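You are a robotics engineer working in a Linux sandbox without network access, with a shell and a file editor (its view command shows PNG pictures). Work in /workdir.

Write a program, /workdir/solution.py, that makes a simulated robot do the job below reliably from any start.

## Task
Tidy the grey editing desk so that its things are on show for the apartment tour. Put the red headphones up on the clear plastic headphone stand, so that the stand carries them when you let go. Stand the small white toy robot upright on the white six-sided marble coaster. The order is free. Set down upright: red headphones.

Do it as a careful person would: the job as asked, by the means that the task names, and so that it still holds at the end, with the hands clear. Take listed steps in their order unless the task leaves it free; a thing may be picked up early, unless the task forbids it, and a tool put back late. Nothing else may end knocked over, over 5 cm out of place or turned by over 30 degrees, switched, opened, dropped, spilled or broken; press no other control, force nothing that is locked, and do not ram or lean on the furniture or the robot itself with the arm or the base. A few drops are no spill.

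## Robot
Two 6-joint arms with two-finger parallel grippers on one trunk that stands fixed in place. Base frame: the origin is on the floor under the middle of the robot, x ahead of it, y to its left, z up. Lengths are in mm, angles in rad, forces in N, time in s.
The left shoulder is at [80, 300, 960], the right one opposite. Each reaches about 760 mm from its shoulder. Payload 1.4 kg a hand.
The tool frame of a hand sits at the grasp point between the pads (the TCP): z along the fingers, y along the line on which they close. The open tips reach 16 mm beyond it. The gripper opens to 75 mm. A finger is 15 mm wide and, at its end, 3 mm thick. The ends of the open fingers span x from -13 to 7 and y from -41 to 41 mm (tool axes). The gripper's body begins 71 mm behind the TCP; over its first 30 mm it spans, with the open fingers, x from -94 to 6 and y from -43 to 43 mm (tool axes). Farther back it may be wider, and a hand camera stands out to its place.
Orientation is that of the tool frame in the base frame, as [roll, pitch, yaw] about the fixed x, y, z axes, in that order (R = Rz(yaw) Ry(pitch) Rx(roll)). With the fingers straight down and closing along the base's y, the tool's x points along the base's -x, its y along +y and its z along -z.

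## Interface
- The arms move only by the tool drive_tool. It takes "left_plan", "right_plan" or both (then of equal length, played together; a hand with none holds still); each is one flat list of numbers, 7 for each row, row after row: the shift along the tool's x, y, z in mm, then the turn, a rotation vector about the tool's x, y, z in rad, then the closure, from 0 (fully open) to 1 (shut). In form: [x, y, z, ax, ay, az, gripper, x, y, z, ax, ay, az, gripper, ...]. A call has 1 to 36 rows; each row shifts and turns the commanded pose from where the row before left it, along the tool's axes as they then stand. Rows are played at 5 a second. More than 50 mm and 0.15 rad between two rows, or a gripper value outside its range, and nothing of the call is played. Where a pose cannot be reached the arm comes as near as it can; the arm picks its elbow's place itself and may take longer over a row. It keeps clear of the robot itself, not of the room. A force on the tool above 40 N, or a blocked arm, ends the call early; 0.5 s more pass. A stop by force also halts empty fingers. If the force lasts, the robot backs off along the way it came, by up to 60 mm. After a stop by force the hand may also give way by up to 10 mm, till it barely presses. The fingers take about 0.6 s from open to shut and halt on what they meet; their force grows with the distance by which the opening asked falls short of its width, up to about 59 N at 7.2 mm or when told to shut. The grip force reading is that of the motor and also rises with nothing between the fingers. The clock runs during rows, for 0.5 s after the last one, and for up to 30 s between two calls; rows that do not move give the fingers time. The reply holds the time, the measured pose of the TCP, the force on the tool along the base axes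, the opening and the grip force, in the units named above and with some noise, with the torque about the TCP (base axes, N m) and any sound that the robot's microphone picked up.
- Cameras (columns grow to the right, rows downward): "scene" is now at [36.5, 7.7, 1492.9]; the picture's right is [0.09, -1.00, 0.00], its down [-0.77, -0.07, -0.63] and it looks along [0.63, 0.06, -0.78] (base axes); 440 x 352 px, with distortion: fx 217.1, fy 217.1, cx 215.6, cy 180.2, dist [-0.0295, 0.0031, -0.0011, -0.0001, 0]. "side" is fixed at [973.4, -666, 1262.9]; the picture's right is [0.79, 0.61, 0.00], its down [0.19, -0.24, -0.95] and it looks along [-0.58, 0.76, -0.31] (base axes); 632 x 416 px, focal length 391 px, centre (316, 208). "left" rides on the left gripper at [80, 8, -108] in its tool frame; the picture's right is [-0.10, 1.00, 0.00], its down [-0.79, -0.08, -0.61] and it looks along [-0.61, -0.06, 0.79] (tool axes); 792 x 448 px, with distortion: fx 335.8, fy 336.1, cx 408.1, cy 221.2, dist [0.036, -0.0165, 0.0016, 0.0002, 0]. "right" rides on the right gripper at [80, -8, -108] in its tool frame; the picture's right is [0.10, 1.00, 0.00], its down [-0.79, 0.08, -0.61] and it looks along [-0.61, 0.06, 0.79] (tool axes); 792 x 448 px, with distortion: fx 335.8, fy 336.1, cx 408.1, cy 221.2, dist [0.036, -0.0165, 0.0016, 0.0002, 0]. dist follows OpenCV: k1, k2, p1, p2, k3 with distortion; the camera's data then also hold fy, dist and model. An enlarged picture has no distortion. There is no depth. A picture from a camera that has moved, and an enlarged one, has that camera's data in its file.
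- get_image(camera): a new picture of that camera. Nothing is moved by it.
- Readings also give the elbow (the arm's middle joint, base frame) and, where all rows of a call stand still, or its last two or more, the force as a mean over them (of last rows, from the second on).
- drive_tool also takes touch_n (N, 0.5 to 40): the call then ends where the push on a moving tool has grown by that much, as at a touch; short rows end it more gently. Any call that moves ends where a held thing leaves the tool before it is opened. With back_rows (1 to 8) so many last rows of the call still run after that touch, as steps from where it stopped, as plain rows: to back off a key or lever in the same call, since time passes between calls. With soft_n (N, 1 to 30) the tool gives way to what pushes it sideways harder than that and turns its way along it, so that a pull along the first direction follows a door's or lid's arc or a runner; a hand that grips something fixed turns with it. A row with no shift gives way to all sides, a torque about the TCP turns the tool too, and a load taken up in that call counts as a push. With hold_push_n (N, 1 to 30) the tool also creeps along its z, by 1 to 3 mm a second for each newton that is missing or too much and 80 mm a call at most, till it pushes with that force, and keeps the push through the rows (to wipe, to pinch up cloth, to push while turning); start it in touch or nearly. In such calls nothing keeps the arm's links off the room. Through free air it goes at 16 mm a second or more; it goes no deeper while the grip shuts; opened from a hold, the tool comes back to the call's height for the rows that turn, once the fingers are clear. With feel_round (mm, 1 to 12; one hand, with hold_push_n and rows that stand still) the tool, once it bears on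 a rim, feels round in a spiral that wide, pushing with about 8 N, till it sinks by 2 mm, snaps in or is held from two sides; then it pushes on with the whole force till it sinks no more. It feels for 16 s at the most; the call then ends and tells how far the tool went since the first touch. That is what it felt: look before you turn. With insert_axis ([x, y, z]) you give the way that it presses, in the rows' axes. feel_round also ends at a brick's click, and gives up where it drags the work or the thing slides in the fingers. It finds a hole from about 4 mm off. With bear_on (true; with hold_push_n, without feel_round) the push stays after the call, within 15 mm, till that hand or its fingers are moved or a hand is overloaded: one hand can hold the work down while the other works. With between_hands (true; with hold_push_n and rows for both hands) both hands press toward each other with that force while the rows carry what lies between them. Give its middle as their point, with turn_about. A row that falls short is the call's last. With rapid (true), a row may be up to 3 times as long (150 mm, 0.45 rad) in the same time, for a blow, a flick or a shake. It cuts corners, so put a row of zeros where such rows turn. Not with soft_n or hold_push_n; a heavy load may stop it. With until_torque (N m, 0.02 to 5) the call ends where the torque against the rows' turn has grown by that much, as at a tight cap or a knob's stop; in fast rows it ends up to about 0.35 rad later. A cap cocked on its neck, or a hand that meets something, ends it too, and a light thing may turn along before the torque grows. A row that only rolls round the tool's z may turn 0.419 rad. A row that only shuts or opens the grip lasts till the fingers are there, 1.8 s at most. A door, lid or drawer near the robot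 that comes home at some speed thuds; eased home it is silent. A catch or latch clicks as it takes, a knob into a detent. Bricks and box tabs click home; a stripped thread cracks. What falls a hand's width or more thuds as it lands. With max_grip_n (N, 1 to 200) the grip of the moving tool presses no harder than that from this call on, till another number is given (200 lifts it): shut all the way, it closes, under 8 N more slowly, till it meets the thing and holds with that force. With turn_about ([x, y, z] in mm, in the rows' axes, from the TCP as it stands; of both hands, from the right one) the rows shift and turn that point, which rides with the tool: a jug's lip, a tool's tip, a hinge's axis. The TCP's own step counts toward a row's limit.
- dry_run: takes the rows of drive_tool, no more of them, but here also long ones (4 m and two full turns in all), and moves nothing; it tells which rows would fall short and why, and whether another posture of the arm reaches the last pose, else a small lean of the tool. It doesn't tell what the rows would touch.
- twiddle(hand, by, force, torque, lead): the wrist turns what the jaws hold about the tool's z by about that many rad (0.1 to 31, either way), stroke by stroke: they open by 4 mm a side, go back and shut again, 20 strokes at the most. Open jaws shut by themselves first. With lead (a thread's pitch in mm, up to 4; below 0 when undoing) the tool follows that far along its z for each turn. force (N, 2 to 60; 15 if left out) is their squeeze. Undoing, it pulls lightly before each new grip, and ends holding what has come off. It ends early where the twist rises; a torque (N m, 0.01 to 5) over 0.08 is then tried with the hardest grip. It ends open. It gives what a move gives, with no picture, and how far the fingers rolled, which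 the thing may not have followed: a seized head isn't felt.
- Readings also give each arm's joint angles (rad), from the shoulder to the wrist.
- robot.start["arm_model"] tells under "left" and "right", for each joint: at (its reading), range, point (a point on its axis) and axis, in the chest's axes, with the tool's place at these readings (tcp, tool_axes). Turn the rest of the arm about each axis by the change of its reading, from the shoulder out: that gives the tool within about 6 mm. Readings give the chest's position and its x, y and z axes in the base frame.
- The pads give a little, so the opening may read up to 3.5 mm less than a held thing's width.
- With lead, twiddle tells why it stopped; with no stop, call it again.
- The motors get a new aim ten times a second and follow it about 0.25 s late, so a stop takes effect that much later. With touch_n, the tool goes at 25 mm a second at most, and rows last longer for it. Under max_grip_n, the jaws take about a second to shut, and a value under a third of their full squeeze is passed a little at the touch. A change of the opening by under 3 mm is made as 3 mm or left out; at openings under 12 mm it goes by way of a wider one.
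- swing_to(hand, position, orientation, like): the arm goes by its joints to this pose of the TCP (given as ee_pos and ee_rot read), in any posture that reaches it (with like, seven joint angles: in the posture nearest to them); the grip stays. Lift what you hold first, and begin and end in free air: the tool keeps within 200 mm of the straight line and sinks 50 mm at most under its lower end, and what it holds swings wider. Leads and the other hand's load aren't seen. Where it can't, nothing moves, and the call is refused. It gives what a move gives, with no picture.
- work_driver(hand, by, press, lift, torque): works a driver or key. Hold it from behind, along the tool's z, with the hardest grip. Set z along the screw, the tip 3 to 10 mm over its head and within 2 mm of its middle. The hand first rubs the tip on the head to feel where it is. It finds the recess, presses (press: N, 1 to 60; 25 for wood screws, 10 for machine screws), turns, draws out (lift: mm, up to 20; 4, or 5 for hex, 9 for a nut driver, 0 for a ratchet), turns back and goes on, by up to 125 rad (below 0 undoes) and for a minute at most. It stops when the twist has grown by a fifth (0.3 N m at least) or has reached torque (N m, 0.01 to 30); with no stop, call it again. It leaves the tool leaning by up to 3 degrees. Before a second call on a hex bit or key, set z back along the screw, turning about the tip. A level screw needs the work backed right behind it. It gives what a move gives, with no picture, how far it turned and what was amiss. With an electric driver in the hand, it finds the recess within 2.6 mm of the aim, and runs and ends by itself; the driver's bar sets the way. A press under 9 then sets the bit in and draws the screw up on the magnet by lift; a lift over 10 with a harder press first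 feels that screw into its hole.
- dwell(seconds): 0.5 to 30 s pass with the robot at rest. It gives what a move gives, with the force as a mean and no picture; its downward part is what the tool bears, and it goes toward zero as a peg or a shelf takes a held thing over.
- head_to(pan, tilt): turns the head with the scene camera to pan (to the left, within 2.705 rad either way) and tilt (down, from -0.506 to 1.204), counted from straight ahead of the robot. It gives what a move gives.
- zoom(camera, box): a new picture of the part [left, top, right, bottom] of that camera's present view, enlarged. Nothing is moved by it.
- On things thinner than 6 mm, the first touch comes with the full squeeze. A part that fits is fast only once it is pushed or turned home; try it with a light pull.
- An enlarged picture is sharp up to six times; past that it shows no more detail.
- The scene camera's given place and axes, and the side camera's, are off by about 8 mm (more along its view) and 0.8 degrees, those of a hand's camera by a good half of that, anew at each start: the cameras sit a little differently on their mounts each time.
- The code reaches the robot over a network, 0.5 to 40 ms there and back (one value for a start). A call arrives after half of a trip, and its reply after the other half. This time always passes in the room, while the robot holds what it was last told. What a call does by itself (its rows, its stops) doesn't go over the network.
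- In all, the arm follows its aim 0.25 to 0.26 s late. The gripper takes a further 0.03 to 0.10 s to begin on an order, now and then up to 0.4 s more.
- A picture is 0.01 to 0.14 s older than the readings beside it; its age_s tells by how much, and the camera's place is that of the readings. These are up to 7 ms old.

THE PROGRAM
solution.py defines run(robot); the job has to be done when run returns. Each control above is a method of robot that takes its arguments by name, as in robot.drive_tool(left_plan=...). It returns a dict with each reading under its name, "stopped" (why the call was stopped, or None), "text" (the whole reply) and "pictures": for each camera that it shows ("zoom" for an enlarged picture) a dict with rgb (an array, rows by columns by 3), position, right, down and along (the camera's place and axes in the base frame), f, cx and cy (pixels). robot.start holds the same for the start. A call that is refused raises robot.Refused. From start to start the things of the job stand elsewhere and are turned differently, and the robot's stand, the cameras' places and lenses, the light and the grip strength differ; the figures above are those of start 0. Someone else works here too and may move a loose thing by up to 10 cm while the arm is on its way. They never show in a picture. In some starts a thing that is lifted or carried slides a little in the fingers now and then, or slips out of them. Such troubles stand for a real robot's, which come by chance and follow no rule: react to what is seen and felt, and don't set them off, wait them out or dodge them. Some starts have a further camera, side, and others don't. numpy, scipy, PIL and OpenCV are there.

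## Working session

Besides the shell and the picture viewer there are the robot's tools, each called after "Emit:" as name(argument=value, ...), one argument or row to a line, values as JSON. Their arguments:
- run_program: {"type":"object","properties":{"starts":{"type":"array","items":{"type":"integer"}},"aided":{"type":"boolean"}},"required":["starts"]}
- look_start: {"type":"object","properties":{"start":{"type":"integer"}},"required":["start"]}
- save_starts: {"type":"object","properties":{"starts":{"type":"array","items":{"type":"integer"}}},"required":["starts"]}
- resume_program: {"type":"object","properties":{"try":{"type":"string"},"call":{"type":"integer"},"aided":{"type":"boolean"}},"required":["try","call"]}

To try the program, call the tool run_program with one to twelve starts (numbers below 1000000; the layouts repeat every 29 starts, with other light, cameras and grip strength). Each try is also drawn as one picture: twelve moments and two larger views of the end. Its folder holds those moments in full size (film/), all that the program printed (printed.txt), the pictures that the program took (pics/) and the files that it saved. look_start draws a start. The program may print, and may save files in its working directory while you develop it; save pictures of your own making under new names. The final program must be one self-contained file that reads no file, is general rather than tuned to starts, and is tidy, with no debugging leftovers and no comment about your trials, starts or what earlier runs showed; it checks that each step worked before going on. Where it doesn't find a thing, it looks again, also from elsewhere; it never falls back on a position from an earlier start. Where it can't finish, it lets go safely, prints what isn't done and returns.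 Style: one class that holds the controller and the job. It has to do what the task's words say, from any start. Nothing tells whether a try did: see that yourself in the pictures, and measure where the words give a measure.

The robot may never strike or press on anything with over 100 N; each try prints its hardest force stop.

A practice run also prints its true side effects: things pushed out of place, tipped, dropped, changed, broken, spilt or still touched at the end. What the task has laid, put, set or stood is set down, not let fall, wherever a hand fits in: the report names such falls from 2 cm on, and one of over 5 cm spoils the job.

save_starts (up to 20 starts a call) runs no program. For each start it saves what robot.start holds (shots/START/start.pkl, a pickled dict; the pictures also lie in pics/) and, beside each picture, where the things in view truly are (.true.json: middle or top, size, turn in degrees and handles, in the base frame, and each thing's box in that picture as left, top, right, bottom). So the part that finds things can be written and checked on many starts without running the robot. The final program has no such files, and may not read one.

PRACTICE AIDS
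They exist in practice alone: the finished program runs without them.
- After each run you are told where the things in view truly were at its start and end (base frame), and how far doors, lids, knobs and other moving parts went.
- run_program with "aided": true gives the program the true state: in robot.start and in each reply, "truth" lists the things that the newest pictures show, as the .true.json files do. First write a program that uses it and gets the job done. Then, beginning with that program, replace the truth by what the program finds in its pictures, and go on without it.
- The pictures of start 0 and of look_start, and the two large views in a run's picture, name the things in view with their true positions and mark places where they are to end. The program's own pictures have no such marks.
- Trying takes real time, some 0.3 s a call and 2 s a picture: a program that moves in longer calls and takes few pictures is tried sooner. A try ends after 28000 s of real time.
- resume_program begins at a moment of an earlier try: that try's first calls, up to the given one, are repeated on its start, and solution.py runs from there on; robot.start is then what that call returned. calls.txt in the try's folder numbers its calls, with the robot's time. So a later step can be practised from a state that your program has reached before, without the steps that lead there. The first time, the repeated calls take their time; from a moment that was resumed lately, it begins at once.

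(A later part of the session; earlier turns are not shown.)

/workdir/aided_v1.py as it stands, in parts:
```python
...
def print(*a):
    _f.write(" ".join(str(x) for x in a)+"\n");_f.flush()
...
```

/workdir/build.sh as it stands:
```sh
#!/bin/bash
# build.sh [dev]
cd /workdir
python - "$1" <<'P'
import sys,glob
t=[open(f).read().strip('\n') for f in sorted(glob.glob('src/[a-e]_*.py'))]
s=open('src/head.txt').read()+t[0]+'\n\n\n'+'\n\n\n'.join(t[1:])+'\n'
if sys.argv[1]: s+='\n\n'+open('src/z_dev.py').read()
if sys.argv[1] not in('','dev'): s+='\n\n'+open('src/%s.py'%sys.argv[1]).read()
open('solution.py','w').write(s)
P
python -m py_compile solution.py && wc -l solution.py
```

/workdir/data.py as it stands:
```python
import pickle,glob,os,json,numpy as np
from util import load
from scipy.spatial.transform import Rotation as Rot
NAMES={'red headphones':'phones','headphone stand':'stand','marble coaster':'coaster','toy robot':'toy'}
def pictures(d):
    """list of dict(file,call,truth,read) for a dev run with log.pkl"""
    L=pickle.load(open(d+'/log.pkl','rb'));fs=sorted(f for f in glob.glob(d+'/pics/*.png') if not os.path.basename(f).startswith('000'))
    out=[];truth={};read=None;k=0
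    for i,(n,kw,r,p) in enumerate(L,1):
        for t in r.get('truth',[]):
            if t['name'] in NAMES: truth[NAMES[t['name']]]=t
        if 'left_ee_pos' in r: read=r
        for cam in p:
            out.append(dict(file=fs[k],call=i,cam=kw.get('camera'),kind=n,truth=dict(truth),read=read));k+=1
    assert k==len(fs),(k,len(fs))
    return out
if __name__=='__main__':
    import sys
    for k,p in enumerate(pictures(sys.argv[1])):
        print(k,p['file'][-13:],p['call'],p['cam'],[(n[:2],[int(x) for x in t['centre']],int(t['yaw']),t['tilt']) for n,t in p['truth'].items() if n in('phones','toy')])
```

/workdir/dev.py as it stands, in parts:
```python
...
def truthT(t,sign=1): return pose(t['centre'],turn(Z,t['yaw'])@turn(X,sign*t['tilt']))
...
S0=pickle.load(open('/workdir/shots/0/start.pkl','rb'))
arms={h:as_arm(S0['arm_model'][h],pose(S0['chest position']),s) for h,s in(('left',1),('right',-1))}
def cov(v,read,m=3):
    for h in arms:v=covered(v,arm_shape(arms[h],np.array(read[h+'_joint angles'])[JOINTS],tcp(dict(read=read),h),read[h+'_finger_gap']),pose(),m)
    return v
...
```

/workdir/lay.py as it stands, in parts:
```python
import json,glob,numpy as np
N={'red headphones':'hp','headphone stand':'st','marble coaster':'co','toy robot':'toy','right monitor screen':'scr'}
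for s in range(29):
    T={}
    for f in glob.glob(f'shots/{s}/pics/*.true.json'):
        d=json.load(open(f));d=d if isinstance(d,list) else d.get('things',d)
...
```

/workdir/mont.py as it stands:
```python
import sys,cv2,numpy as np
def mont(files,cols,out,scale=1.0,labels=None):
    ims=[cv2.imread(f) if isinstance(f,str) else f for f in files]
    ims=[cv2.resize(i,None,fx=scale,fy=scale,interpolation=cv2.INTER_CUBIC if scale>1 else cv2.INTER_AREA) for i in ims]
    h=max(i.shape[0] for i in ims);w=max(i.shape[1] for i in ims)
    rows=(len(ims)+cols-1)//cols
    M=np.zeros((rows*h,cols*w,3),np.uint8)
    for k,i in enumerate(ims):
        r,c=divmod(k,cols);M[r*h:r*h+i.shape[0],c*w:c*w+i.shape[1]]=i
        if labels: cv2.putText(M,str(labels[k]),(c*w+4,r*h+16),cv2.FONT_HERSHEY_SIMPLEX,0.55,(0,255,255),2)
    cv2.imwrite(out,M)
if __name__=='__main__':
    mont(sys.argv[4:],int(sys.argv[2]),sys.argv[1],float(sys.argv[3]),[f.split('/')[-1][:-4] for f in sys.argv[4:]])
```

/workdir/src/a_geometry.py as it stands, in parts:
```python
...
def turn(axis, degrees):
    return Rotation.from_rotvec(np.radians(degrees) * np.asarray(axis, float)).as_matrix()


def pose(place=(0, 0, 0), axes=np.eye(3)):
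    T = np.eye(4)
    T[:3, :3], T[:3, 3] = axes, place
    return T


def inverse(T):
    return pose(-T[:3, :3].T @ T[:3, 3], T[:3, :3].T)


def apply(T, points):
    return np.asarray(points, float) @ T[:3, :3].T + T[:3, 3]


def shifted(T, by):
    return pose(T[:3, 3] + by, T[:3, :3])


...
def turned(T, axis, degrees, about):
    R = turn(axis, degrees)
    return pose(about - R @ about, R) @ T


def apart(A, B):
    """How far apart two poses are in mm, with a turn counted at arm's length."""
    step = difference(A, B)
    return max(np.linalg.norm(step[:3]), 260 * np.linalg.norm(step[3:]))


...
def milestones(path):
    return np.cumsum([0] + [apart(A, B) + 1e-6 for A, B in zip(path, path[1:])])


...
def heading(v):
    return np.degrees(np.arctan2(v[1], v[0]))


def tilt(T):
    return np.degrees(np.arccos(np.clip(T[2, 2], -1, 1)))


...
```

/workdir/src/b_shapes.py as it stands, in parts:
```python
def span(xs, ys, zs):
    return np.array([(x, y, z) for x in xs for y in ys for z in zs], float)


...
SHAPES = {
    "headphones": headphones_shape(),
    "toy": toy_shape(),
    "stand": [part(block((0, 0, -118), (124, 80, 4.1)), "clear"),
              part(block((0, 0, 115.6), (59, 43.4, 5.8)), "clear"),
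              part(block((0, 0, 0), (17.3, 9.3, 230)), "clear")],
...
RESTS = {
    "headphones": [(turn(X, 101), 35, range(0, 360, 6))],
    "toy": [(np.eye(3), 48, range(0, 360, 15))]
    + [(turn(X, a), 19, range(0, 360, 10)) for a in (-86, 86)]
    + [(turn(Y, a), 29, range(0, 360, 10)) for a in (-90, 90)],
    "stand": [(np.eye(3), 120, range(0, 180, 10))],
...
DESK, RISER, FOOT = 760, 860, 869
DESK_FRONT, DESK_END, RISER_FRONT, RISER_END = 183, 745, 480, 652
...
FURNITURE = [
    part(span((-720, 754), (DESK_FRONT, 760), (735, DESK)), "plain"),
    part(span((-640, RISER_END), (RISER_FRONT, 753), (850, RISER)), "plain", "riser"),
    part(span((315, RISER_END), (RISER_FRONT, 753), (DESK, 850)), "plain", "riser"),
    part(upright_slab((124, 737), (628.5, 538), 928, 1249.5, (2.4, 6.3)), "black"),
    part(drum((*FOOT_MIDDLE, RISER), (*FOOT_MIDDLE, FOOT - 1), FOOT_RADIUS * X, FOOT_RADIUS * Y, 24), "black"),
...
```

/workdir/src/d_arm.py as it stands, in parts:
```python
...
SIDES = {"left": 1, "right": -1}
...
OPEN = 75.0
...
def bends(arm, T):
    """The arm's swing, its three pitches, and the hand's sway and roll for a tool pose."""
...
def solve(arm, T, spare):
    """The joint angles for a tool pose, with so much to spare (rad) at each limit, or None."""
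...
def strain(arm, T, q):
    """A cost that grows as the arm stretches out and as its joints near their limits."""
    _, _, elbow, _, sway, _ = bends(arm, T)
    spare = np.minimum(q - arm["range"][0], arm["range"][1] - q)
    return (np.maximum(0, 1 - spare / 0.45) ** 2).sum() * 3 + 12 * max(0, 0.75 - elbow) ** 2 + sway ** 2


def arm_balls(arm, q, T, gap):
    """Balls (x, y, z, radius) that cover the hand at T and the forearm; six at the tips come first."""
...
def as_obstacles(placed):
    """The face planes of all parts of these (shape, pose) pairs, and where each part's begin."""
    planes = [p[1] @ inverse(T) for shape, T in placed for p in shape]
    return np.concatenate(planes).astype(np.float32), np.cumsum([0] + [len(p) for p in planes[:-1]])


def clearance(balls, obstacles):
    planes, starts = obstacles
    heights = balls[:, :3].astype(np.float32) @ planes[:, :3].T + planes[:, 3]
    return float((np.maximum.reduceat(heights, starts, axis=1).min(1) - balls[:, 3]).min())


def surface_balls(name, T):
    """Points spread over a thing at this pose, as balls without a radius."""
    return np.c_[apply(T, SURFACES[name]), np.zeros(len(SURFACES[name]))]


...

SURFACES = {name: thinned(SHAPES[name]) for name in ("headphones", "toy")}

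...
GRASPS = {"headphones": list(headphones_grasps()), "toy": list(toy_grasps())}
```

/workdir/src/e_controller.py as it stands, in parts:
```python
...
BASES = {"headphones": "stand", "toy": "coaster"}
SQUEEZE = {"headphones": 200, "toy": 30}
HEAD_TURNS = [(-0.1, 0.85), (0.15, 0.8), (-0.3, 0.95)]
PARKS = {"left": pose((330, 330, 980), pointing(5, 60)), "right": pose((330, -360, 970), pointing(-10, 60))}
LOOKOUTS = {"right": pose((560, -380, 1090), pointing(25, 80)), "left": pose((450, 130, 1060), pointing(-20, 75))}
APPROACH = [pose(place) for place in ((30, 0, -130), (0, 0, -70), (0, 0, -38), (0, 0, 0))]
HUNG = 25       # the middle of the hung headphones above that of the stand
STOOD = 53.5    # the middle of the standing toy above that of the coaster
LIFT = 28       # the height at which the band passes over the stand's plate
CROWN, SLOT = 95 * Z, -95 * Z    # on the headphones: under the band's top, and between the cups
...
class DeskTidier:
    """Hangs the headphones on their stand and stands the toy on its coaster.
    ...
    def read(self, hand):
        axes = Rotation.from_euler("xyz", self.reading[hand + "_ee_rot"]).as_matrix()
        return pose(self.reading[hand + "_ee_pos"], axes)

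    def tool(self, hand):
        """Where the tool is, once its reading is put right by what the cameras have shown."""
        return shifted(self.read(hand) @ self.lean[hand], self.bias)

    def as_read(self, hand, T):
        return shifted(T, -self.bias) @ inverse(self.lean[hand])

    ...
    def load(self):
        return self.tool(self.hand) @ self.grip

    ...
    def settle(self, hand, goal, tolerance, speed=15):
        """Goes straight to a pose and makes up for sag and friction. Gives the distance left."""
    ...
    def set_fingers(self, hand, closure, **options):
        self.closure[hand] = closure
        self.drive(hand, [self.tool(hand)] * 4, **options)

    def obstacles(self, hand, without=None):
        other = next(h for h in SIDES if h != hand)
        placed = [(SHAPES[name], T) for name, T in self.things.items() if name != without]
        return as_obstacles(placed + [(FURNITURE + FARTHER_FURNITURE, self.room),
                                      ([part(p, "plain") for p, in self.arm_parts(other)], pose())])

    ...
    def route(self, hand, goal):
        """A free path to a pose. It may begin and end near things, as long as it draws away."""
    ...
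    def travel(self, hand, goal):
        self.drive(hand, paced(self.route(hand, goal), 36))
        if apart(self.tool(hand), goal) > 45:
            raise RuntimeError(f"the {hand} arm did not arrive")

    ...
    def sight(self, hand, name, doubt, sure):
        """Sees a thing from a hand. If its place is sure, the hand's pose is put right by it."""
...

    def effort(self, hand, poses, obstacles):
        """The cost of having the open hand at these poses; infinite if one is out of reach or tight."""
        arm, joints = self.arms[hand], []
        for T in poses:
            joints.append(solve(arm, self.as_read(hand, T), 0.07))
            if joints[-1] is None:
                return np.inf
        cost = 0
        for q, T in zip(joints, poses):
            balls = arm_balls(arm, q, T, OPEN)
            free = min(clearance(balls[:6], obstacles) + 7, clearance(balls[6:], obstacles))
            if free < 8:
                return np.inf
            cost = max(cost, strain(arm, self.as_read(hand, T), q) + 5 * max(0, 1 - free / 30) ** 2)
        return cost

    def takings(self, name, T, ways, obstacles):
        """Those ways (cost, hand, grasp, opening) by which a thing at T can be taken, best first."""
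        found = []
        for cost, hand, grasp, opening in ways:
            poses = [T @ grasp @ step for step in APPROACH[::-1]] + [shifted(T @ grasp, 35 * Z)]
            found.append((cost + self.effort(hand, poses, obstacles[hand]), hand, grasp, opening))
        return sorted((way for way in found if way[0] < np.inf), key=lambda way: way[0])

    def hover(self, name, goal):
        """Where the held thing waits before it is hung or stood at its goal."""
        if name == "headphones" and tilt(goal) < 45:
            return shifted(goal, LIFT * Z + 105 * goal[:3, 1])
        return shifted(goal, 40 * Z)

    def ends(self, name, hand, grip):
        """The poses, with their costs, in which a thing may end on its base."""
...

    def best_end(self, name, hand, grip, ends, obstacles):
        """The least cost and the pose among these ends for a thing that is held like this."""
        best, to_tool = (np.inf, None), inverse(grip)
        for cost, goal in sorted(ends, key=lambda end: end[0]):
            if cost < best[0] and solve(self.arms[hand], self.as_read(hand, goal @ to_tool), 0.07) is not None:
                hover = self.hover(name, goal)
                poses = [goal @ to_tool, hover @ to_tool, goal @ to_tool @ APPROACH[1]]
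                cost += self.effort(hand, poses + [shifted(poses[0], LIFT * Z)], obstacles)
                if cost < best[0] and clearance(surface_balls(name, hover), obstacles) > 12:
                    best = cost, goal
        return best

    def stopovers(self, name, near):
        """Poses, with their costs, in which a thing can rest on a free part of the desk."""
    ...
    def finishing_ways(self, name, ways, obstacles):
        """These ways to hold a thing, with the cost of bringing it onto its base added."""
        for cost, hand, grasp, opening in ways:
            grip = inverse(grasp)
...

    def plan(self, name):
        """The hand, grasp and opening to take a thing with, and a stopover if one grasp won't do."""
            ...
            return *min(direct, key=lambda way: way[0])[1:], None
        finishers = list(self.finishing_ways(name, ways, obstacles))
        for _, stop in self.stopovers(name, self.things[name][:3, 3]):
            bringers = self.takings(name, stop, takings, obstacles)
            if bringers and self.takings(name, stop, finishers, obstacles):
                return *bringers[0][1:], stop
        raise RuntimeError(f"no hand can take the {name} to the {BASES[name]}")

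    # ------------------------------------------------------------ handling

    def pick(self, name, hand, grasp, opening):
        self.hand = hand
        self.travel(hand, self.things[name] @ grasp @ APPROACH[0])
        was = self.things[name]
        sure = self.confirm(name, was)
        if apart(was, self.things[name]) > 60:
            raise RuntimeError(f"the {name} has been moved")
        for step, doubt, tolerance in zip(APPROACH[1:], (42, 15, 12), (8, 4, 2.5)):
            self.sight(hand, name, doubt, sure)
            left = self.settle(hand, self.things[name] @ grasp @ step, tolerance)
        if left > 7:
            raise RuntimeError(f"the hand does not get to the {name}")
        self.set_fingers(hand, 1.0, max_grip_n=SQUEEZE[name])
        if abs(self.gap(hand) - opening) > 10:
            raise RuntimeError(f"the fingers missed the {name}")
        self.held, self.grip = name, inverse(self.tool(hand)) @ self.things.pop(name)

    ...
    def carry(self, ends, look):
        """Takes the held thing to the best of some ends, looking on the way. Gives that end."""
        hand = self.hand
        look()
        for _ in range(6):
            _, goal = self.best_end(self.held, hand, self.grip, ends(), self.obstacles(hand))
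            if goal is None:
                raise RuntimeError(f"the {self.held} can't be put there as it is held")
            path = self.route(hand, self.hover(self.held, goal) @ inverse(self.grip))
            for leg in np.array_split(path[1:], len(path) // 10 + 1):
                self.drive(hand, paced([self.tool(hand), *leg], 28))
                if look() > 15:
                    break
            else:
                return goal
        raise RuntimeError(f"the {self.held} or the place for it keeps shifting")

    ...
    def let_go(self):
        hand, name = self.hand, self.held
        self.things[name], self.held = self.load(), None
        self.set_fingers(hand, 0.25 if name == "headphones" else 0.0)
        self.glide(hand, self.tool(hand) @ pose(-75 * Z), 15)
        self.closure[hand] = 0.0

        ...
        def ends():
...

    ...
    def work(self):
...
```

```bash
cd /workdir && cat > mock.py <<'E'
from dev import *
import sys,copy
N={'red headphones':'headphones','headphone stand':'stand','marble coaster':'coaster','toy robot':'toy'}
def layout(s):
    T={}
    for f in glob.glob(f'shots/{s}/pics/*.true.json'):
        for t in json.load(open(f))['things']:
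            if t['name'] in N:T[N[t['name']]]=truthT(t)
    return T
class R:
    Refused=KeyError
    start=S0
class M(DeskTidier):
    def __init__(s,n):
        R.start=copy.copy(S0);super().__init__(R)
        s.things=layout(n);off=s.things['headphones'][:3,3]-(425,28,794)
        s.room=pose((off[0],off[1],0),turn(Z,-45));s.scene={'camera':pose((36,0,1493))}
        for h in SIDES:s.put(h,PARKS[h])
    def put(s,h,T):
        q=solve(s.arms[h],T,-.05);s.reading[h+'_ee_pos']=T[:3,3];s.reading[h+'_ee_rot']=Rotation.from_matrix(T[:3,:3]).as_euler('xyz')
        s.reading[h+'_joint angles']=np.insert(q,2,0)
    def go(s,h,T):
        t=time.time();p=s.route(h,T);ob=s.obstacles(h)
        s.out+=' | %d/%d %.1fs'%(milestones(p)[-1],apart(p[0],p[-1]),time.time()-t)
        if s.held:s.out+=' top %d'%max((P@s.grip)[2,3] for P in p)
        s.put(h,T)
    def job(s,name):
        s.out=''
        for rnd in range(3):
            t=time.time();h,g,o,stop=s.plan(name)
            gi=[i for i,x in enumerate(GRASPS[name]) if x[1] is g][0]
            s.out+=' %s g%d %s%.1fs'%(h,gi,'STOP ' if stop is not None else '',time.time()-t)
            G=s.things[name]@g;s.go(h,G@APPROACH[0]);s.hand,s.held,s.grip=h,name,inverse(g);s.things.pop(name)
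            s.reading[h+'_finger_gap']=o
            s.put(h,shifted(G,30*Z-10*G[:3,2]*(1,1,0)))
            c,goal=s.best_end(name,h,s.grip,s.ends(name,h,s.grip) if stop is None else [(0,stop)],s.obstacles(h))
            if goal is None: s.out+=' NOGOAL';return
            B=s.things[BASES[name]][:3,3]
            s.out+=' cost %.1f az %d off %d tilt %d'%(c,heading((goal@g)[:3,2]),np.linalg.norm((goal[:3,3]-B)[:2]),tilt(goal))
            s.go(h,s.hover(name,goal)@g);s.held=None;s.things[name]=goal;s.reading[h+'_finger_gap']=75
            s.put(h,goal@g@pose(-75*Z));s.go(h,PARKS[h])
            if stop is None:return
if __name__=='__main__':
    for n in range(29):
        m=M(n)
        for name in BASES:
            try:m.job(name)
            except RuntimeError as e:m.out+=' !! %s'%e
            print(n,name[:3],m.out)
E
python mock.py
```

```text
0 hea  !! no hand can take the headphones to the stand
0 toy  left g2 0.1s | 257/257 0.0s cost 3.7 az -30 off 15 tilt 0 | 335/281 0.3s top 952 | 499/494 0.2s
1 hea  !! no hand can take the headphones to the stand
1 toy  left g0 0.1s | 271/271 0.0s cost 0.7 az 0 off 0 tilt 0 | 338/329 0.3s top 947 | 453/453 0.0s
2 hea  !! no hand can take the headphones to the stand
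2 toy  left g0 0.1s | 258/258 0.0s cost 0.4 az -20 off 0 tilt 0 | 312/265 0.3s top 963 | 470/469 0.2s
3 hea  right g0 0.0s | 277/277 0.0s cost 2.9 az -9 off 0 tilt 0 | 479/478 0.3s top 933 | 376/376 0.0s
3 toy  left g2 0.1s | 307/307 0.0s cost 2.1 az -40 off 16 tilt 0 | 372/365 0.3s top 947 | 535/535 0.0s
4 hea  !! no hand can take the headphones to the stand
4 toy  left g0 0.1s | 271/271 0.0s cost 0.5 az -20 off 0 tilt 0 | 305/280 0.3s top 960 | 466/455 0.3s
5 hea  !! no hand can take the headphones to the stand
5 toy  left g0 0.1s | 319/319 0.0s cost 0.7 az -50 off 0 tilt 0 | 340/332 0.2s top 947 | 528/484 0.6s
6 hea  right g0 0.0s | 300/300 0.0s cost 11.5 az 27 off 0 tilt 0 | 540/537 0.3s top 933 | 348/348 0.0s
6 toy  left g0 0.1s | 258/258 0.0s cost 0.0 az -30 off 0 tilt 0 | 325/275 0.3s top 951 | 469/469 0.0s
7 hea  !! no hand can take the headphones to the stand
7 toy  left g0 0.1s | 258/258 0.0s cost 0.6 az -40 off 0 tilt 0 | 329/318 0.2s top 947 | 492/457 0.5s
8 hea  right g0 0.0s | 300/300 0.0s cost 4.5 az 6 off 0 tilt 0 | 498/498 0.1s top 933 | 302/302 0.0s
8 toy  left g0 0.1s | 258/258 0.0s cost 0.0 az -30 off 0 tilt 0 | 293/266 0.2s top 961 | 445/445 0.0s
9 hea  !! no hand can take the headphones to the stand
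9 toy  left g0 0.1s | 258/258 0.0s cost 0.4 az -40 off 0 tilt 0 | 326/315 0.2s top 947 | 467/463 0.2s
10 hea  !! no hand can take the headphones to the stand
10 toy  left g0 0.1s | 258/258 0.0s cost 0.8 az 0 off 0 tilt 0 | 352/344 0.3s top 947 | 493/493 0.0s
11 hea  !! no hand can take the headphones to the stand
11 toy  left g0 0.1s | 271/271 0.0s cost 0.5 az -40 off 0 tilt 0 | 344/334 0.2s top 947 | 479/466 0.3s
12 hea  right g0 0.0s | 300/300 0.0s cost 2.9 az 4 off 0 tilt 0 | 496/496 0.2s top 933 | 362/362 0.0s
12 toy  left g0 0.1s | 258/258 0.0s cost 0.0 az -40 off 0 tilt 0 | 332/322 0.2s top 947 | 460/460 0.0s
13 hea  right g0 0.0s | 300/300 0.0s cost 3.4 az -17 off 0 tilt 0 | 470/470 0.1s top 933 | 289/289 0.0s
13 toy  left g0 0.1s | 258/258 0.0s cost 0.0 az -40 off 0 tilt 0 | 316/291 0.3s top 962 | 467/467 0.0s
14 hea  right g0 0.0s | 300/300 0.0s cost 6.8 az 16 off 0 tilt 0 | 515/515 0.1s top 933 | 321/321 0.0s
14 toy  left g2 0.1s | 257/257 0.0s cost 2.1 az -30 off 0 tilt 0 | 366/277 0.4s top 960 | 487/487 0.0s
15 hea  !! no hand can take the headphones to the stand
15 toy  left g0 0.1s | 271/271 0.0s cost 0.4 az -30 off 0 tilt 0 | 333/317 0.2s top 947 | 481/478 0.2s
16 hea  right g0 0.0s | 300/300 0.0s cost 2.3 az 6 off 0 tilt 0 | 499/499 0.1s top 933 | 367/367 0.0s
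16 toy  left g0 0.1s | 258/258 0.0s cost 0.0 az -30 off 0 tilt 0 | 304/255 0.3s top 960 | 441/441 0.0s
17 hea  !! no hand can take the headphones to the stand
17 toy  left g0 0.1s | 308/308 0.0s cost 0.4 az -50 off 0 tilt 0 | 357/349 0.3s top 947 | 541/511 0.5s
18 hea  right g0 0.0s | 300/300 0.0s cost 6.5 az 20 off 0 tilt 0 | 523/523 0.1s top 933 | 331/331 0.0s
18 toy  left g0 0.1s | 258/258 0.0s cost 0.0 az -40 off 0 tilt 0 | 314/296 0.2s top 947 | 447/447 0.0s
19 hea  !! no hand can take the headphones to the stand
19 toy  !! no hand can take the toy to the coaster
20 hea  !! no hand can take the headphones to the stand
20 toy  left g2 0.1s | 307/307 0.0s cost 5.3 az -40 off 16 tilt 0 | 345/329 0.2s top 947 | 559/527 0.5s
21 hea  !! no hand can take the headphones to the stand
21 toy  left g0 0.1s | 308/308 0.0s cost 1.1 az -70 off 0 tilt 0 | 329/319 0.2s top 947 | 533/482 0.6s
22 hea  !! no hand can take the headphones to the stand
22 toy  left g2 0.1s | 317/317 0.0s cost 3.9 az -40 off 16 tilt 0 | 317/306 0.2s top 947 | 662/490 1.1s
23 hea  !! no hand can take the headphones to the stand
23 toy  left g0 0.1s | 271/271 0.0s cost 0.6 az -10 off 0 tilt 0 | 300/251 0.3s top 960 | 455/452 0.2s
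24 hea  !! no hand can take the headphones to the stand
24 toy  left g0 0.1s | 271/271 0.0s cost 0.5 az -20 off 0 tilt 0 | 314/269 0.3s top 960 | 458/455 0.2s
25 hea  !! no hand can take the headphones to the stand
25 toy  left g0 0.1s | 308/308 0.0s cost 0.6 az -50 off 0 tilt 0 | 351/343 0.2s top 947 | 537/507 0.5s
26 hea  right g0 0.0s | 300/300 0.0s cost 2.3 az -16 off 0 tilt 0 | 471/471 0.1s top 933 | 280/280 0.0s
26 toy  left g0 0.1s | 258/258 0.0s cost 0.0 az -40 off 0 tilt 0 | 352/336 0.2s top 947 | 489/489 0.0s
27 hea  !! no hand can take the headphones to the stand
27 toy  left g0 0.1s | 258/258 0.0s cost 0.5 az -40 off 0 tilt 0 | 355/347 0.3s top 947 | 518/486 0.5s
28 hea  !! no hand can take the headphones to the stand
28 toy  left g0 0.1s | 258/258 0.0s cost 0.4 az -30 off 0 tilt 0 | 346/330 0.3s top 947 | 496/492 0.3s
```

```bash
cd /workdir && cat > t2.py <<'E'
from mock import *
for n in(0,1,2,5,19):
    m=M(n);h='right';g=GRASPS['headphones'][0][1]
    ob=m.obstacles(h,'headphones')
    def rep(T,ob=ob):
        q=solve(m.arms[h],T,0.07)
        if q is None:return 'IK',np.degrees(bends(m.arms[h],T)) if bends(m.arms[h],T) is not None else None
        b=arm_balls(m.arms[h],q,T,OPEN);c=[clearance(x[None],ob) for x in b];return int(np.argmin(c)),round(min(c),1)
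    print(n,'pick',[rep(m.things['headphones']@g@s) for s in APPROACH])
    c,goal=m.ends('headphones',h,inverse(g))[6]
    print('   place',[rep(T@g) for T in(goal,shifted(goal,28*Z),m.hover('headphones',goal))],clearance(surface_balls('headphones',m.hover('headphones',goal)),ob))
m=M(19);name='toy'
obstacles = {hand: m.obstacles(hand, name) for hand in SIDES}
ways = [(cost, hand, grasp, opening) for cost, grasp, opening in GRASPS[name] for hand in SIDES]
tk=m.takings(name, m.things[name], ways, obstacles);print(len(tk),[(round(t[0],1),t[1]) for t in tk])
f=list(m.finishing_ways(name, ways, obstacles));print([(round(t[0],1),t[1]) for t in f])
st=m.stopovers(name,m.things[name][:3,3]);print(len(st))
print([(len(m.takings(name,s,tk,obstacles)),len(m.takings(name,s,f,obstacles))) for _,s in st[:40]])
E
python t2.py
```

```text
0 pick [(1, 145.7), (1, 81.4), (1, 50.0), (1, 12.7)]
   place [(10, 5.8), (4, -3.4), (0, 74.2)] 48.382354736328125
1 pick [('IK', array([ 27.7, -35.5,  27.9, 100.9,  10.5,  54.4])), (1, 75.4), (1, 50.0), (1, 12.7)]
   place [(2, 14.9), (4, 0.9), (0, 84.3)] 44.95928955078125
2 pick [(1, 145.7), (1, 81.4), (1, 50.0), (1, 12.7)]
   place [(8, 5.1), (4, -4.0), (0, 66.6)] 51.58819580078125
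5 pick [('IK', None), ('IK', array([ 21. , -19.8,  12.2, 102.1,  10. ,  47.6])), (1, 50.0), (1, 12.7)]
   place [(10, 10.9), (4, 5.5), (0, 78.9)] 49.022918701171875
19 pick [(1, 145.7), (1, 81.4), (1, 50.0), (1, 12.7)]
   place [(8, 2.4), (4, -4.6), (0, 55.4)] 44.14653015136719
4 [(np.float64(0.2), 'left'), (np.float64(0.5), 'left'), (np.float64(1.7), 'left'), (np.float64(1.8), 'left')]
[(np.float64(0.0), 'right'), (np.float64(0.4), 'right'), (np.float64(1.5), 'right'), (np.float64(0.4), 'right'), (np.float64(1.3), 'right'), (np.float64(8.3), 'right'), (np.float64(0.5), 'right'), (np.float64(0.9), 'right'), (np.float64(2.0), 'right'), (np.float64(0.9), 'right'), (np.float64(1.8), 'right'), (np.float64(8.8), 'right'), (np.float64(0.5), 'right'), (np.float64(0.9), 'right'), (np.float64(2.0), 'right'), (np.float64(0.9), 'right'), (np.float64(1.8), 'right'), (np.float64(8.8), 'right'), (np.float64(0.5), 'right'), (np.float64(0.9), 'right'), (np.float64(2.0), 'right'), (np.float64(0.9), 'right'), (np.float64(1.8), 'right'), (np.float64(8.8), 'right')]
0
[]
```

```bash
cd /workdir && python - <<'E'
p='src/e_controller.py';s=open(p).read()
def rep(a,b):
    global s
    assert s.count(a)==1,(s.count(a),a)
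    s=s.replace(a,b)
rep('''APPROACH = [pose(place) for place in ((30, 0, -130), (0, 0, -70), (0, 0, -38), (0, 0, 0))]
''','')
rep('''SQUEEZE = {"headphones": 200, "toy": 30}
''','''SQUEEZE = {"headphones": 200, "toy": 30}
RELEASE_GAP = {"headphones": 56, "toy": OPEN}
''')
a=s.index('    def effort(');b=s.index('    def hover(')
s=s[:a]+'''    def reaches(self, hand, T):
        return solve(self.arms[hand], self.as_read(hand, T), 0.07) is not None

    def effort(self, hand, poses, gaps, obstacles):
        """The cost of having the hand at these poses; infinite if one is out of reach or too tight."""
        if not all(self.reaches(hand, T) for T in poses):
            return np.inf
        arm, cost = self.arms[hand], 0
        for T, gap in zip(poses, gaps):
            q = solve(arm, self.as_read(hand, T), 0)
            balls = arm_balls(arm, q, T, gap)
            free = min(clearance(balls[:6], obstacles) + 6, clearance(balls[6:], obstacles))
            if free < 6:
                return np.inf
            cost = max(cost, strain(arm, self.as_read(hand, T), q) + 5 * max(0, 1 - free / 25) ** 2)
        return cost

    def approach(self, hand, G):
        """The poses that lead to a grasp. The far ones lean toward the arm if it can't reach them."""
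        left = turn(Z, heading(G[:3, 3] - self.arms[hand]["points"][0]))[:, 1]
        poses = []
        for place, leans in (((30, 0, -130), (0, 10, 20, 30)), ((0, 0, -70), (0, 8, 16)), ((0, 0, -38), (0,))):
            tried = [turned(G @ pose(place), left, -lean, G[:3, 3]) for lean in leans]
            poses.append(next((T for T in tried if self.reaches(hand, T)), tried[0]))
        return poses + [G]

    def takings(self, T, ways, obstacles):
        """Those ways (cost, hand, grasp, opening) by which a thing at T can be taken, best first."""
        found = []
        for cost, hand, grasp, opening in ways:
            if self.reaches(hand, T @ grasp):
                poses = self.approach(hand, T @ grasp) + [shifted(T @ grasp, 30 * Z)]
                cost += self.effort(hand, poses, [OPEN] * 4 + [opening], obstacles[hand])
                found.append((cost, hand, grasp, opening))
        return sorted((way for way in found if way[0] < np.inf), key=lambda way: way[0])

'''+s[b:]
a=s.index('    def best_end(');b=s.index('    # ------------------------------------------------------------ handling')
s=s[:a]+'''    def best_end(self, name, hand, grip, opening, ends, obstacles):
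        """The least cost and the pose among these ends for a thing that is held like this."""
        best, grasp = (np.inf, None), inverse(grip)
        for cost, goal in sorted(ends, key=lambda end: end[0]):
            if cost < best[0] and self.reaches(hand, goal @ grasp):
                hover, G = self.hover(name, goal), goal @ grasp
                cost += self.effort(hand, [hover @ grasp, shifted(G, LIFT * Z), G, G @ pose(-75 * Z)],
                                    [opening] * 2 + [RELEASE_GAP[name]] * 2, obstacles)
                if cost < best[0] and clearance(surface_balls(name, hover), obstacles) > 12:
                    best = cost, goal
        return best

    def stopovers(self, name, near):
        """Poses, with their costs, in which a thing can rest on a free part of the desk."""
        others = as_obstacles([(FURNITURE[1:], self.room)]
                              + [(SHAPES[other], T) for other, T in self.things.items() if other != name])
        found = []
        for spot in apply(self.room, span(range(120, 700, 50), ((DESK_FRONT + RISER_FRONT) / 2,), (DESK,))):
            for number, (axes, height, _) in enumerate(RESTS[name]):
                for yaw in range(0, 360, 30):
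                    stop = pose(spot + height * Z, turn(Z, yaw) @ axes)
                    free = clearance(surface_balls(name, stop), others)
                    if free > 15:
                        found.append((np.linalg.norm(spot - near) / 100 + 3 * (number > 0) + 100 / free, stop))
        return sorted(found, key=lambda entry: entry[0])

    def finishing_ways(self, name, ways, obstacles):
        """These ways to hold a thing, with the cost of bringing it onto its base added."""
        for cost, hand, grasp, opening in ways:
            grip = inverse(grasp)
            cost += self.best_end(name, hand, grip, opening, self.ends(name, hand, grip), obstacles[hand])[0]
            if cost < np.inf:
                yield cost, hand, grasp, opening

    def plan(self, name):
        """The hand, grasp and opening to take a thing with, and a stopover if one grasp won't do."""
        obstacles = {hand: self.obstacles(hand, name) for hand in SIDES}
        ways = [(cost, hand, grasp, opening) for cost, grasp, opening in GRASPS[name] for hand in SIDES]
        takings = self.takings(self.things[name], ways, obstacles)
        direct = list(itertools.islice(self.finishing_ways(name, takings, obstacles), 8))
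        if direct:
            return *min(direct, key=lambda way: way[0])[1:], None
        finishers, relays = list(self.finishing_ways(name, ways, obstacles)), []
        for cost, stop in self.stopovers(name, self.things[name][:3, 3]):
            first = self.takings(stop, takings, obstacles)
            second = first and self.takings(stop, finishers, obstacles)
            if second:
                relays.append((cost + first[0][0] + second[0][0], *first[0][1:], stop))
            if len(relays) > 12:
                break
        if not relays:
            raise RuntimeError(f"no hand can take the {name} to the {BASES[name]}")
        return min(relays, key=lambda way: way[0])[1:]

'''+s[b:]
rep('''        self.travel(hand, self.things[name] @ grasp @ APPROACH[0])
        was = self.things[name]
''','''        was = self.things[name]
        self.travel(hand, self.approach(hand, was @ grasp)[0])
''')
rep('''        for step, doubt, tolerance in zip(APPROACH[1:], (42, 15, 12), (8, 4, 2.5)):
            self.sight(hand, name, doubt, sure)
            left = self.settle(hand, self.things[name] @ grasp @ step, tolerance)
''','''        for step, doubt, tolerance in ((1, 42, 8), (2, 15, 4), (3, 12, 2.5)):
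            self.sight(hand, name, doubt, sure)
            left = self.settle(hand, self.approach(hand, self.things[name] @ grasp)[step], tolerance)
''')
rep("self.best_end(self.held, hand, self.grip, ends(), self.obstacles(hand))","self.best_end(self.held, hand, self.grip, self.gap(hand), ends(), self.obstacles(hand))")
rep('''self.set_fingers(hand, 0.25 if name == "headphones" else 0.0)''','''self.set_fingers(hand, 1 - RELEASE_GAP[name] / OPEN)''')
open(p,'w').write(s)
p='mock.py';s=open(p).read()
rep("s.go(h,G@APPROACH[0])","s.go(h,s.approach(h,G)[0])")
rep("s.best_end(name,h,s.grip,","s.best_end(name,h,s.grip,o,")
open(p,'w').write(s)
E
python mock.py
```

```text
0 hea  right g0 0.0s | 300/300 0.0s cost 1.5 az -8 off 0 tilt 0 | 479/479 0.1s top 933 | 283/283 0.0s
0 toy  left g4 0.1s | 257/257 0.0s cost 2.5 az -30 off 15 tilt 0 | 333/281 0.3s top 953 | 495/494 0.2s
1 hea  right g0 0.0s | 325/325 0.0s cost 0.6 az -4 off 0 tilt 0 | 484/484 0.1s top 933 | 288/288 0.0s
1 toy  left g0 0.1s | 271/271 0.0s cost 0.0 az -40 off 0 tilt 0 | 335/327 0.3s top 947 | 418/418 0.0s
2 hea  right g0 0.0s | 300/300 0.0s cost 2.4 az -8 off 0 tilt 0 | 479/479 0.1s top 933 | 340/340 0.0s
2 toy  left g0 0.1s | 258/258 0.0s cost 0.0 az -30 off 0 tilt 0 | 312/264 0.3s top 962 | 462/462 0.0s
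3 hea  right g0 0.0s | 277/277 0.0s cost 0.7 az -9 off 0 tilt 0 | 479/478 0.2s top 933 | 376/376 0.0s
3 toy  left g4 0.1s | 307/307 0.0s cost 1.1 az -40 off 0 tilt 0 | 379/372 0.3s top 947 | 549/549 0.0s
4 hea  right g0 0.0s | 325/325 0.0s cost 0.8 az -14 off 0 tilt 0 | 473/473 0.1s top 933 | 280/280 0.0s
4 toy  left g0 0.1s | 271/271 0.0s cost 0.0 az -30 off 0 tilt 0 | 305/279 0.3s top 960 | 449/449 0.0s
5 hea  right g0 0.0s | 304/304 0.0s cost 0.5 az -3 off 0 tilt 0 | 486/485 0.2s top 933 | 383/383 0.0s
5 toy  left g2 0.1s | 317/317 0.0s cost 0.0 az -40 off 0 tilt 0 | 341/332 0.2s top 947 | 486/486 0.0s
6 hea  right g0 0.0s | 300/300 0.0s cost 4.6 az 9 off 0 tilt 0 | 504/504 0.1s top 933 | 308/308 0.0s
6 toy  left g0 0.1s | 258/258 0.0s cost 0.0 az -30 off 0 tilt 0 | 325/275 0.3s top 951 | 469/469 0.0s
7 hea  right g0 0.0s | 300/300 0.0s cost 2.0 az 6 off 0 tilt 0 | 499/499 0.3s top 933 | 350/350 0.0s
7 toy  left g0 0.1s | 258/258 0.0s cost 0.0 az -40 off 0 tilt 0 | 329/318 0.2s top 947 | 457/457 0.0s
8 hea  right g0 0.0s | 300/300 0.0s cost 1.8 az -5 off 0 tilt 0 | 482/482 0.1s top 933 | 286/286 0.0s
8 toy  left g0 0.1s | 258/258 0.0s cost 0.0 az -30 off 0 tilt 0 | 293/266 0.2s top 961 | 445/445 0.0s
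9 hea  right g0 0.0s | 300/300 0.0s cost 4.8 az 12 off 0 tilt 0 | 509/509 0.1s top 933 | 337/337 0.0s
9 toy  left g0 0.1s | 258/258 0.0s cost 0.0 az -40 off 0 tilt 0 | 326/315 0.2s top 947 | 463/463 0.0s
10 hea  right g0 0.0s | 300/300 0.0s cost 3.9 az 6 off 0 tilt 0 | 501/500 0.3s top 933 | 346/346 0.0s
10 toy  left g0 0.1s | 258/258 0.0s cost 0.0 az -40 off 0 tilt 0 | 350/341 0.3s top 947 | 455/455 0.0s
11 hea  right g0 0.0s | 325/325 0.0s cost 1.5 az -10 off 0 tilt 0 | 477/477 0.1s top 933 | 327/327 0.0s
11 toy  left g0 0.1s | 271/271 0.0s cost 0.0 az -40 off 0 tilt 0 | 344/334 0.2s top 947 | 466/466 0.0s
12 hea  right g0 0.0s | 300/300 0.0s cost 1.0 az 4 off 0 tilt 0 | 496/496 0.3s top 933 | 362/362 0.0s
12 toy  left g0 0.1s | 258/258 0.0s cost 0.0 az -40 off 0 tilt 0 | 332/322 0.2s top 947 | 460/460 0.0s
13 hea  right g0 0.0s | 300/300 0.0s cost 1.0 az -11 off 0 tilt 0 | 476/476 0.1s top 933 | 294/294 0.0s
13 toy  left g0 0.1s | 258/258 0.0s cost 0.0 az -40 off 0 tilt 0 | 316/291 0.3s top 962 | 467/467 0.0s
14 hea  right g0 0.0s | 300/300 0.0s cost 3.1 az 4 off 0 tilt 0 | 496/496 0.1s top 933 | 299/299 0.0s
14 toy  left g2 0.1s | 257/257 0.0s cost 2.9 az -40 off 0 tilt 0 | 379/276 0.4s top 960 | 483/483 0.2s
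15 hea  right g0 0.0s | 325/325 0.0s cost 2.1 az 2 off 0 tilt 0 | 493/493 0.1s top 933 | 334/334 0.0s
15 toy  left g0 0.1s | 271/271 0.0s cost 0.3 az -30 off 0 tilt 0 | 333/317 0.2s top 947 | 478/478 0.0s
16 hea  right g0 0.0s | 300/300 0.0s cost 0.8 az 6 off 0 tilt 0 | 499/499 0.1s top 933 | 367/367 0.0s
16 toy  left g0 0.1s | 258/258 0.0s cost 0.0 az -30 off 0 tilt 0 | 304/255 0.3s top 960 | 441/441 0.0s
17 hea  right g0 0.0s | 277/277 0.0s cost 1.5 az -3 off 0 tilt 0 | 485/485 0.3s top 933 | 347/347 0.0s
17 toy  left g0 0.1s | 308/308 0.0s cost 0.2 az -40 off 0 tilt 0 | 357/349 0.3s top 947 | 516/516 0.0s
18 hea  right g0 0.0s | 300/300 0.0s cost 2.8 az 8 off 0 tilt 0 | 503/503 0.1s top 933 | 306/306 0.0s
18 toy  left g0 0.1s | 258/258 0.0s cost 0.0 az -40 off 0 tilt 0 | 314/296 0.2s top 947 | 447/447 0.0s
19 hea  right g0 0.0s | 277/277 0.0s cost 3.4 az -21 off 0 tilt 0 | 467/467 0.1s top 933 | 327/327 0.0s
19 toy  left g4 0.1s | 307/307 0.0s cost 10.7 az -40 off 16 tilt 4 | 313/288 0.3s top 964 | 523/523 0.0s
20 hea  right g0 0.0s | 277/277 0.0s cost 1.5 az -4 off 0 tilt 0 | 484/484 0.3s top 933 | 385/385 0.0s
20 toy  left g4 0.1s | 307/307 0.0s cost 2.2 az -40 off 8 tilt 0 | 348/332 0.3s top 947 | 534/534 0.0s
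21 hea  right g0 0.0s | 277/277 0.0s cost 2.6 az -13 off 0 tilt 0 | 474/473 0.2s top 933 | 294/294 0.0s
21 toy  left g0 0.1s | 308/308 0.0s cost 0.0 az -40 off 0 tilt 0 | 329/321 0.2s top 947 | 487/487 0.0s
22 hea  right g0 0.0s | 304/304 0.0s cost 1.2 az -2 off 0 tilt 0 | 486/486 0.1s top 933 | 334/334 0.0s
22 toy  left g4 0.1s | 317/317 0.0s cost 0.8 az -30 off 0 tilt 0 | 324/312 0.2s top 947 | 509/509 0.0s
23 hea  right g0 0.0s | 325/325 0.0s cost 2.4 az -1 off 0 tilt 0 | 488/488 0.1s top 933 | 313/313 0.0s
23 toy  left g0 0.1s | 271/271 0.0s cost 0.0 az -20 off 0 tilt 0 | 300/250 0.3s top 960 | 445/445 0.0s
24 hea  right g0 0.0s | 325/325 0.0s cost 4.5 az 17 off 0 tilt 0 | 517/517 0.1s top 933 | 359/359 0.0s
24 toy  left g0 0.1s | 271/271 0.0s cost 0.0 az -30 off 0 tilt 0 | 295/268 0.2s top 961 | 449/449 0.0s
25 hea  right g0 0.0s | 277/277 0.0s cost 3.9 az -14 off 0 tilt 0 | 472/472 0.2s top 933 | 388/388 0.0s
25 toy  left g0 0.1s | 308/308 0.0s cost 0.1 az -40 off 0 tilt 0 | 351/344 0.3s top 947 | 511/511 0.0s
26 hea  right g0 0.0s | 300/300 0.0s cost 0.6 az -16 off 0 tilt 0 | 471/471 0.1s top 933 | 280/280 0.0s
26 toy  left g0 0.1s | 258/258 0.0s cost 0.0 az -40 off 0 tilt 0 | 352/336 0.3s top 947 | 489/489 0.0s
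27 hea  right g0 0.0s | 300/300 0.0s cost 1.3 az 1 off 0 tilt 0 | 492/491 0.2s top 933 | 408/408 0.0s
27 toy  left g0 0.1s | 258/258 0.0s cost 0.0 az -40 off 0 tilt 0 | 355/347 0.3s top 947 | 486/486 0.0s
28 hea  right g0 0.0s | 300/300 0.0s cost 4.9 az -18 off 0 tilt 0 | 469/469 0.2s top 933 | 387/387 0.0s
28 toy  left g0 0.1s | 258/258 0.0s cost 0.0 az -40 off 0 tilt 0 | 346/330 0.2s top 947 | 486/486 0.0s
```

```bash
cd /workdir && python - <<'E'
p='src/e_controller.py';s=open(p).read()
def rep(a,b):
    global s
    assert s.count(a)==1,(s.count(a),a)
    s=s.replace(a,b)
a=s.index('        direct = list(itertools.islice(');b=s.index('    # ------------------------------------------------------------ handling')
s=s[:a]+'''        plans = [(*way, None) for way in itertools.islice(self.finishing_ways(name, takings, obstacles), 8)]
        if takings and all(plan[0] > 8 for plan in plans):
            finishers = list(self.finishing_ways(name, ways, obstacles))
            for cost, stop in self.stopovers(name, self.things[name][:3, 3]):
                first = self.takings(stop, takings, obstacles)
                second = first and self.takings(stop, finishers, obstacles)
                if second:
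                    plans.append((cost + first[0][0] + second[0][0], *first[0][1:], stop))
                if len(plans) > 20:
                    break
        if not plans:
            raise RuntimeError(f"no hand can take the {name} to the {BASES[name]}")
        return min(plans, key=lambda plan: plan[0])[1:]

'''+s[b:]
open(p,'w').write(s)
E
cat > src/z_dev.py <<'E'
# ======== development only
import pickle, time, traceback
np.set_printoptions(precision=1, suppress=True, linewidth=220)
_f = open("dev.txt", "w"); _log = []; _truth = {}; _depth = [0]
_N = {'red headphones': 'headphones', 'headphone stand': 'stand', 'marble coaster': 'coaster', 'toy robot': 'toy'}
def _p(*a):
    _f.write("%3d " % len(_log) + "  " * _depth[0] + " ".join(str(x) for x in a) + "\n"); _f.flush()
def _s(T):
    if T is None: return "None"
    return "%s yaw %d tilt %.1f" % (T[:3, 3], heading(T[:3, 0]), tilt(T))
def _t(name):
    t = _truth.get(name)
    return "" if t is None else " TRUE %s yaw %d tilt %d" % (np.array(t['centre']), t['yaw'], t['tilt'])
_call = DeskTidier.call
def call(self, control, **k):
    r = _call(self, control, **k)
    _log.append((control, k, {a: b for a, b in r.items() if a != 'pictures'}, list(r.get('pictures', {}))))
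    for t in r.get('truth', []):
        if t['name'] in _N: _truth[_N[t['name']]] = t
    extra = [l for l in r['text'].split('\n') if not l.startswith(('left_', 'right_', 'chest', 'head', 'time', 'truth', 'left joints', 'right joints'))]
    if control == 'drive_tool':
        h = 'left' if 'left_plan' in k else 'right'
        _p("drive", h, len(k[h + '_plan']) // 7, "t=%.0f" % r['time_s'], self.tool(h)[:3, 3], "F", r[h + '_ft_force'], "gap", r[h + '_finger_gap'],
           ("load " + _s(self.load()) + _t(self.held)) if self.held else "", ("!!! %s" % extra) if extra else "")
    return r
DeskTidier.call = call
_search = search
def search(shape, view, guesses, *a, **k):
    t = time.process_time(); T, s = _search(shape, view, guesses, *a, **k)
    name = next((n for n in SHAPES if SHAPES[n] is shape), 'room' if shape is FURNITURE else 'fingers')
    _p("search", name, len(guesses), "%.2f" % s, _s(T), _t(name), "%.1fs" % (time.process_time() - t))
    return T, s
def _wrap(name, after=None):
    f = getattr(DeskTidier, name)
    def g(self, *a, **k):
        _p(name, *[x for x in a if isinstance(x, (str, int, float, bool))]); _depth[0] += 1
        try: r = f(self, *a, **k)
        except RuntimeError as e:
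            _depth[0] -= 1; _p("XX", name, e); raise
        _depth[0] -= 1
        if after: _p("->", after(self, r, *a))
        return r
    setattr(DeskTidier, name, g)
for _n in "survey pick draw_clear lower let_go hang set_down put_aside clear_hands locate travel give_up".split(): _wrap(_n)
_wrap("confirm", lambda s, r, name, *a: "%s %s %s%s" % (r, name, _s(s.things.get(name)), _t(name)))
_wrap("sight", lambda s, r, h, name, *a: "%s bias %s lean %s mount %.2f" % (_s(s.things[name]), s.bias, np.degrees(Rotation.from_matrix(s.lean[h][:3, :3]).as_rotvec()), s.mounts[h][1]))
_wrap("plan", lambda s, r, name: "%s g%d stop %s" % (r[0], [i for i, x in enumerate(GRASPS[name]) if x[1] is r[1]][0], _s(r[3])))
_wrap("carry", lambda s, r, *a: _s(r))
_wrap("watch", lambda s, r: "%.1f" % r)
_wrap("is_on_base", lambda s, r, name, T: "%s off %s" % (r, (apply(T, CROWN) - CROWN - HUNG * Z if name == "headphones" else T[:3, 3] - STOOD * Z) - s.things[BASES[name]][:3, 3]))
def run(robot):
    t = time.process_time()
    try: DeskTidier(robot).work()
    except Exception:
        _p(traceback.format_exc()); print(traceback.format_exc()[-600:])
    finally:
        pickle.dump(_log, open('log.pkl', 'wb')); print("calls", len(_log), "cpu %.0f" % (time.process_time() - t))
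E
./build.sh dev; python mock.py 2>&1 | grep -E '^(19|0|14) '
```

```text
1299 solution.py
0 hea  right g0 0.0s | 300/300 0.0s cost 1.5 az -8 off 0 tilt 0 | 479/479 0.1s top 933 | 283/283 0.0s
0 toy  left g4 0.1s | 257/257 0.0s cost 2.5 az -30 off 15 tilt 0 | 333/281 0.3s top 953 | 495/494 0.2s
14 hea  right g0 0.0s | 300/300 0.0s cost 3.1 az 4 off 0 tilt 0 | 496/496 0.1s top 933 | 299/299 0.0s
14 toy  left g2 0.1s | 257/257 0.0s cost 2.9 az -40 off 0 tilt 0 | 379/276 0.4s top 960 | 483/483 0.2s
19 hea  right g0 0.0s | 277/277 0.0s cost 3.4 az -21 off 0 tilt 0 | 467/467 0.1s top 933 | 327/327 0.0s
19 toy  left g0 STOP 3.0s | 308/308 0.0s cost 0.3 az -60 off 185 tilt 0 | 297/275 0.2s top 947 | 385/385 0.0s right g48 0.3s | 267/267 0.0s cost 0.0 az 10 off 0 tilt 0 | 190/190 0.0s top 858 | 365/365 0.0s
```

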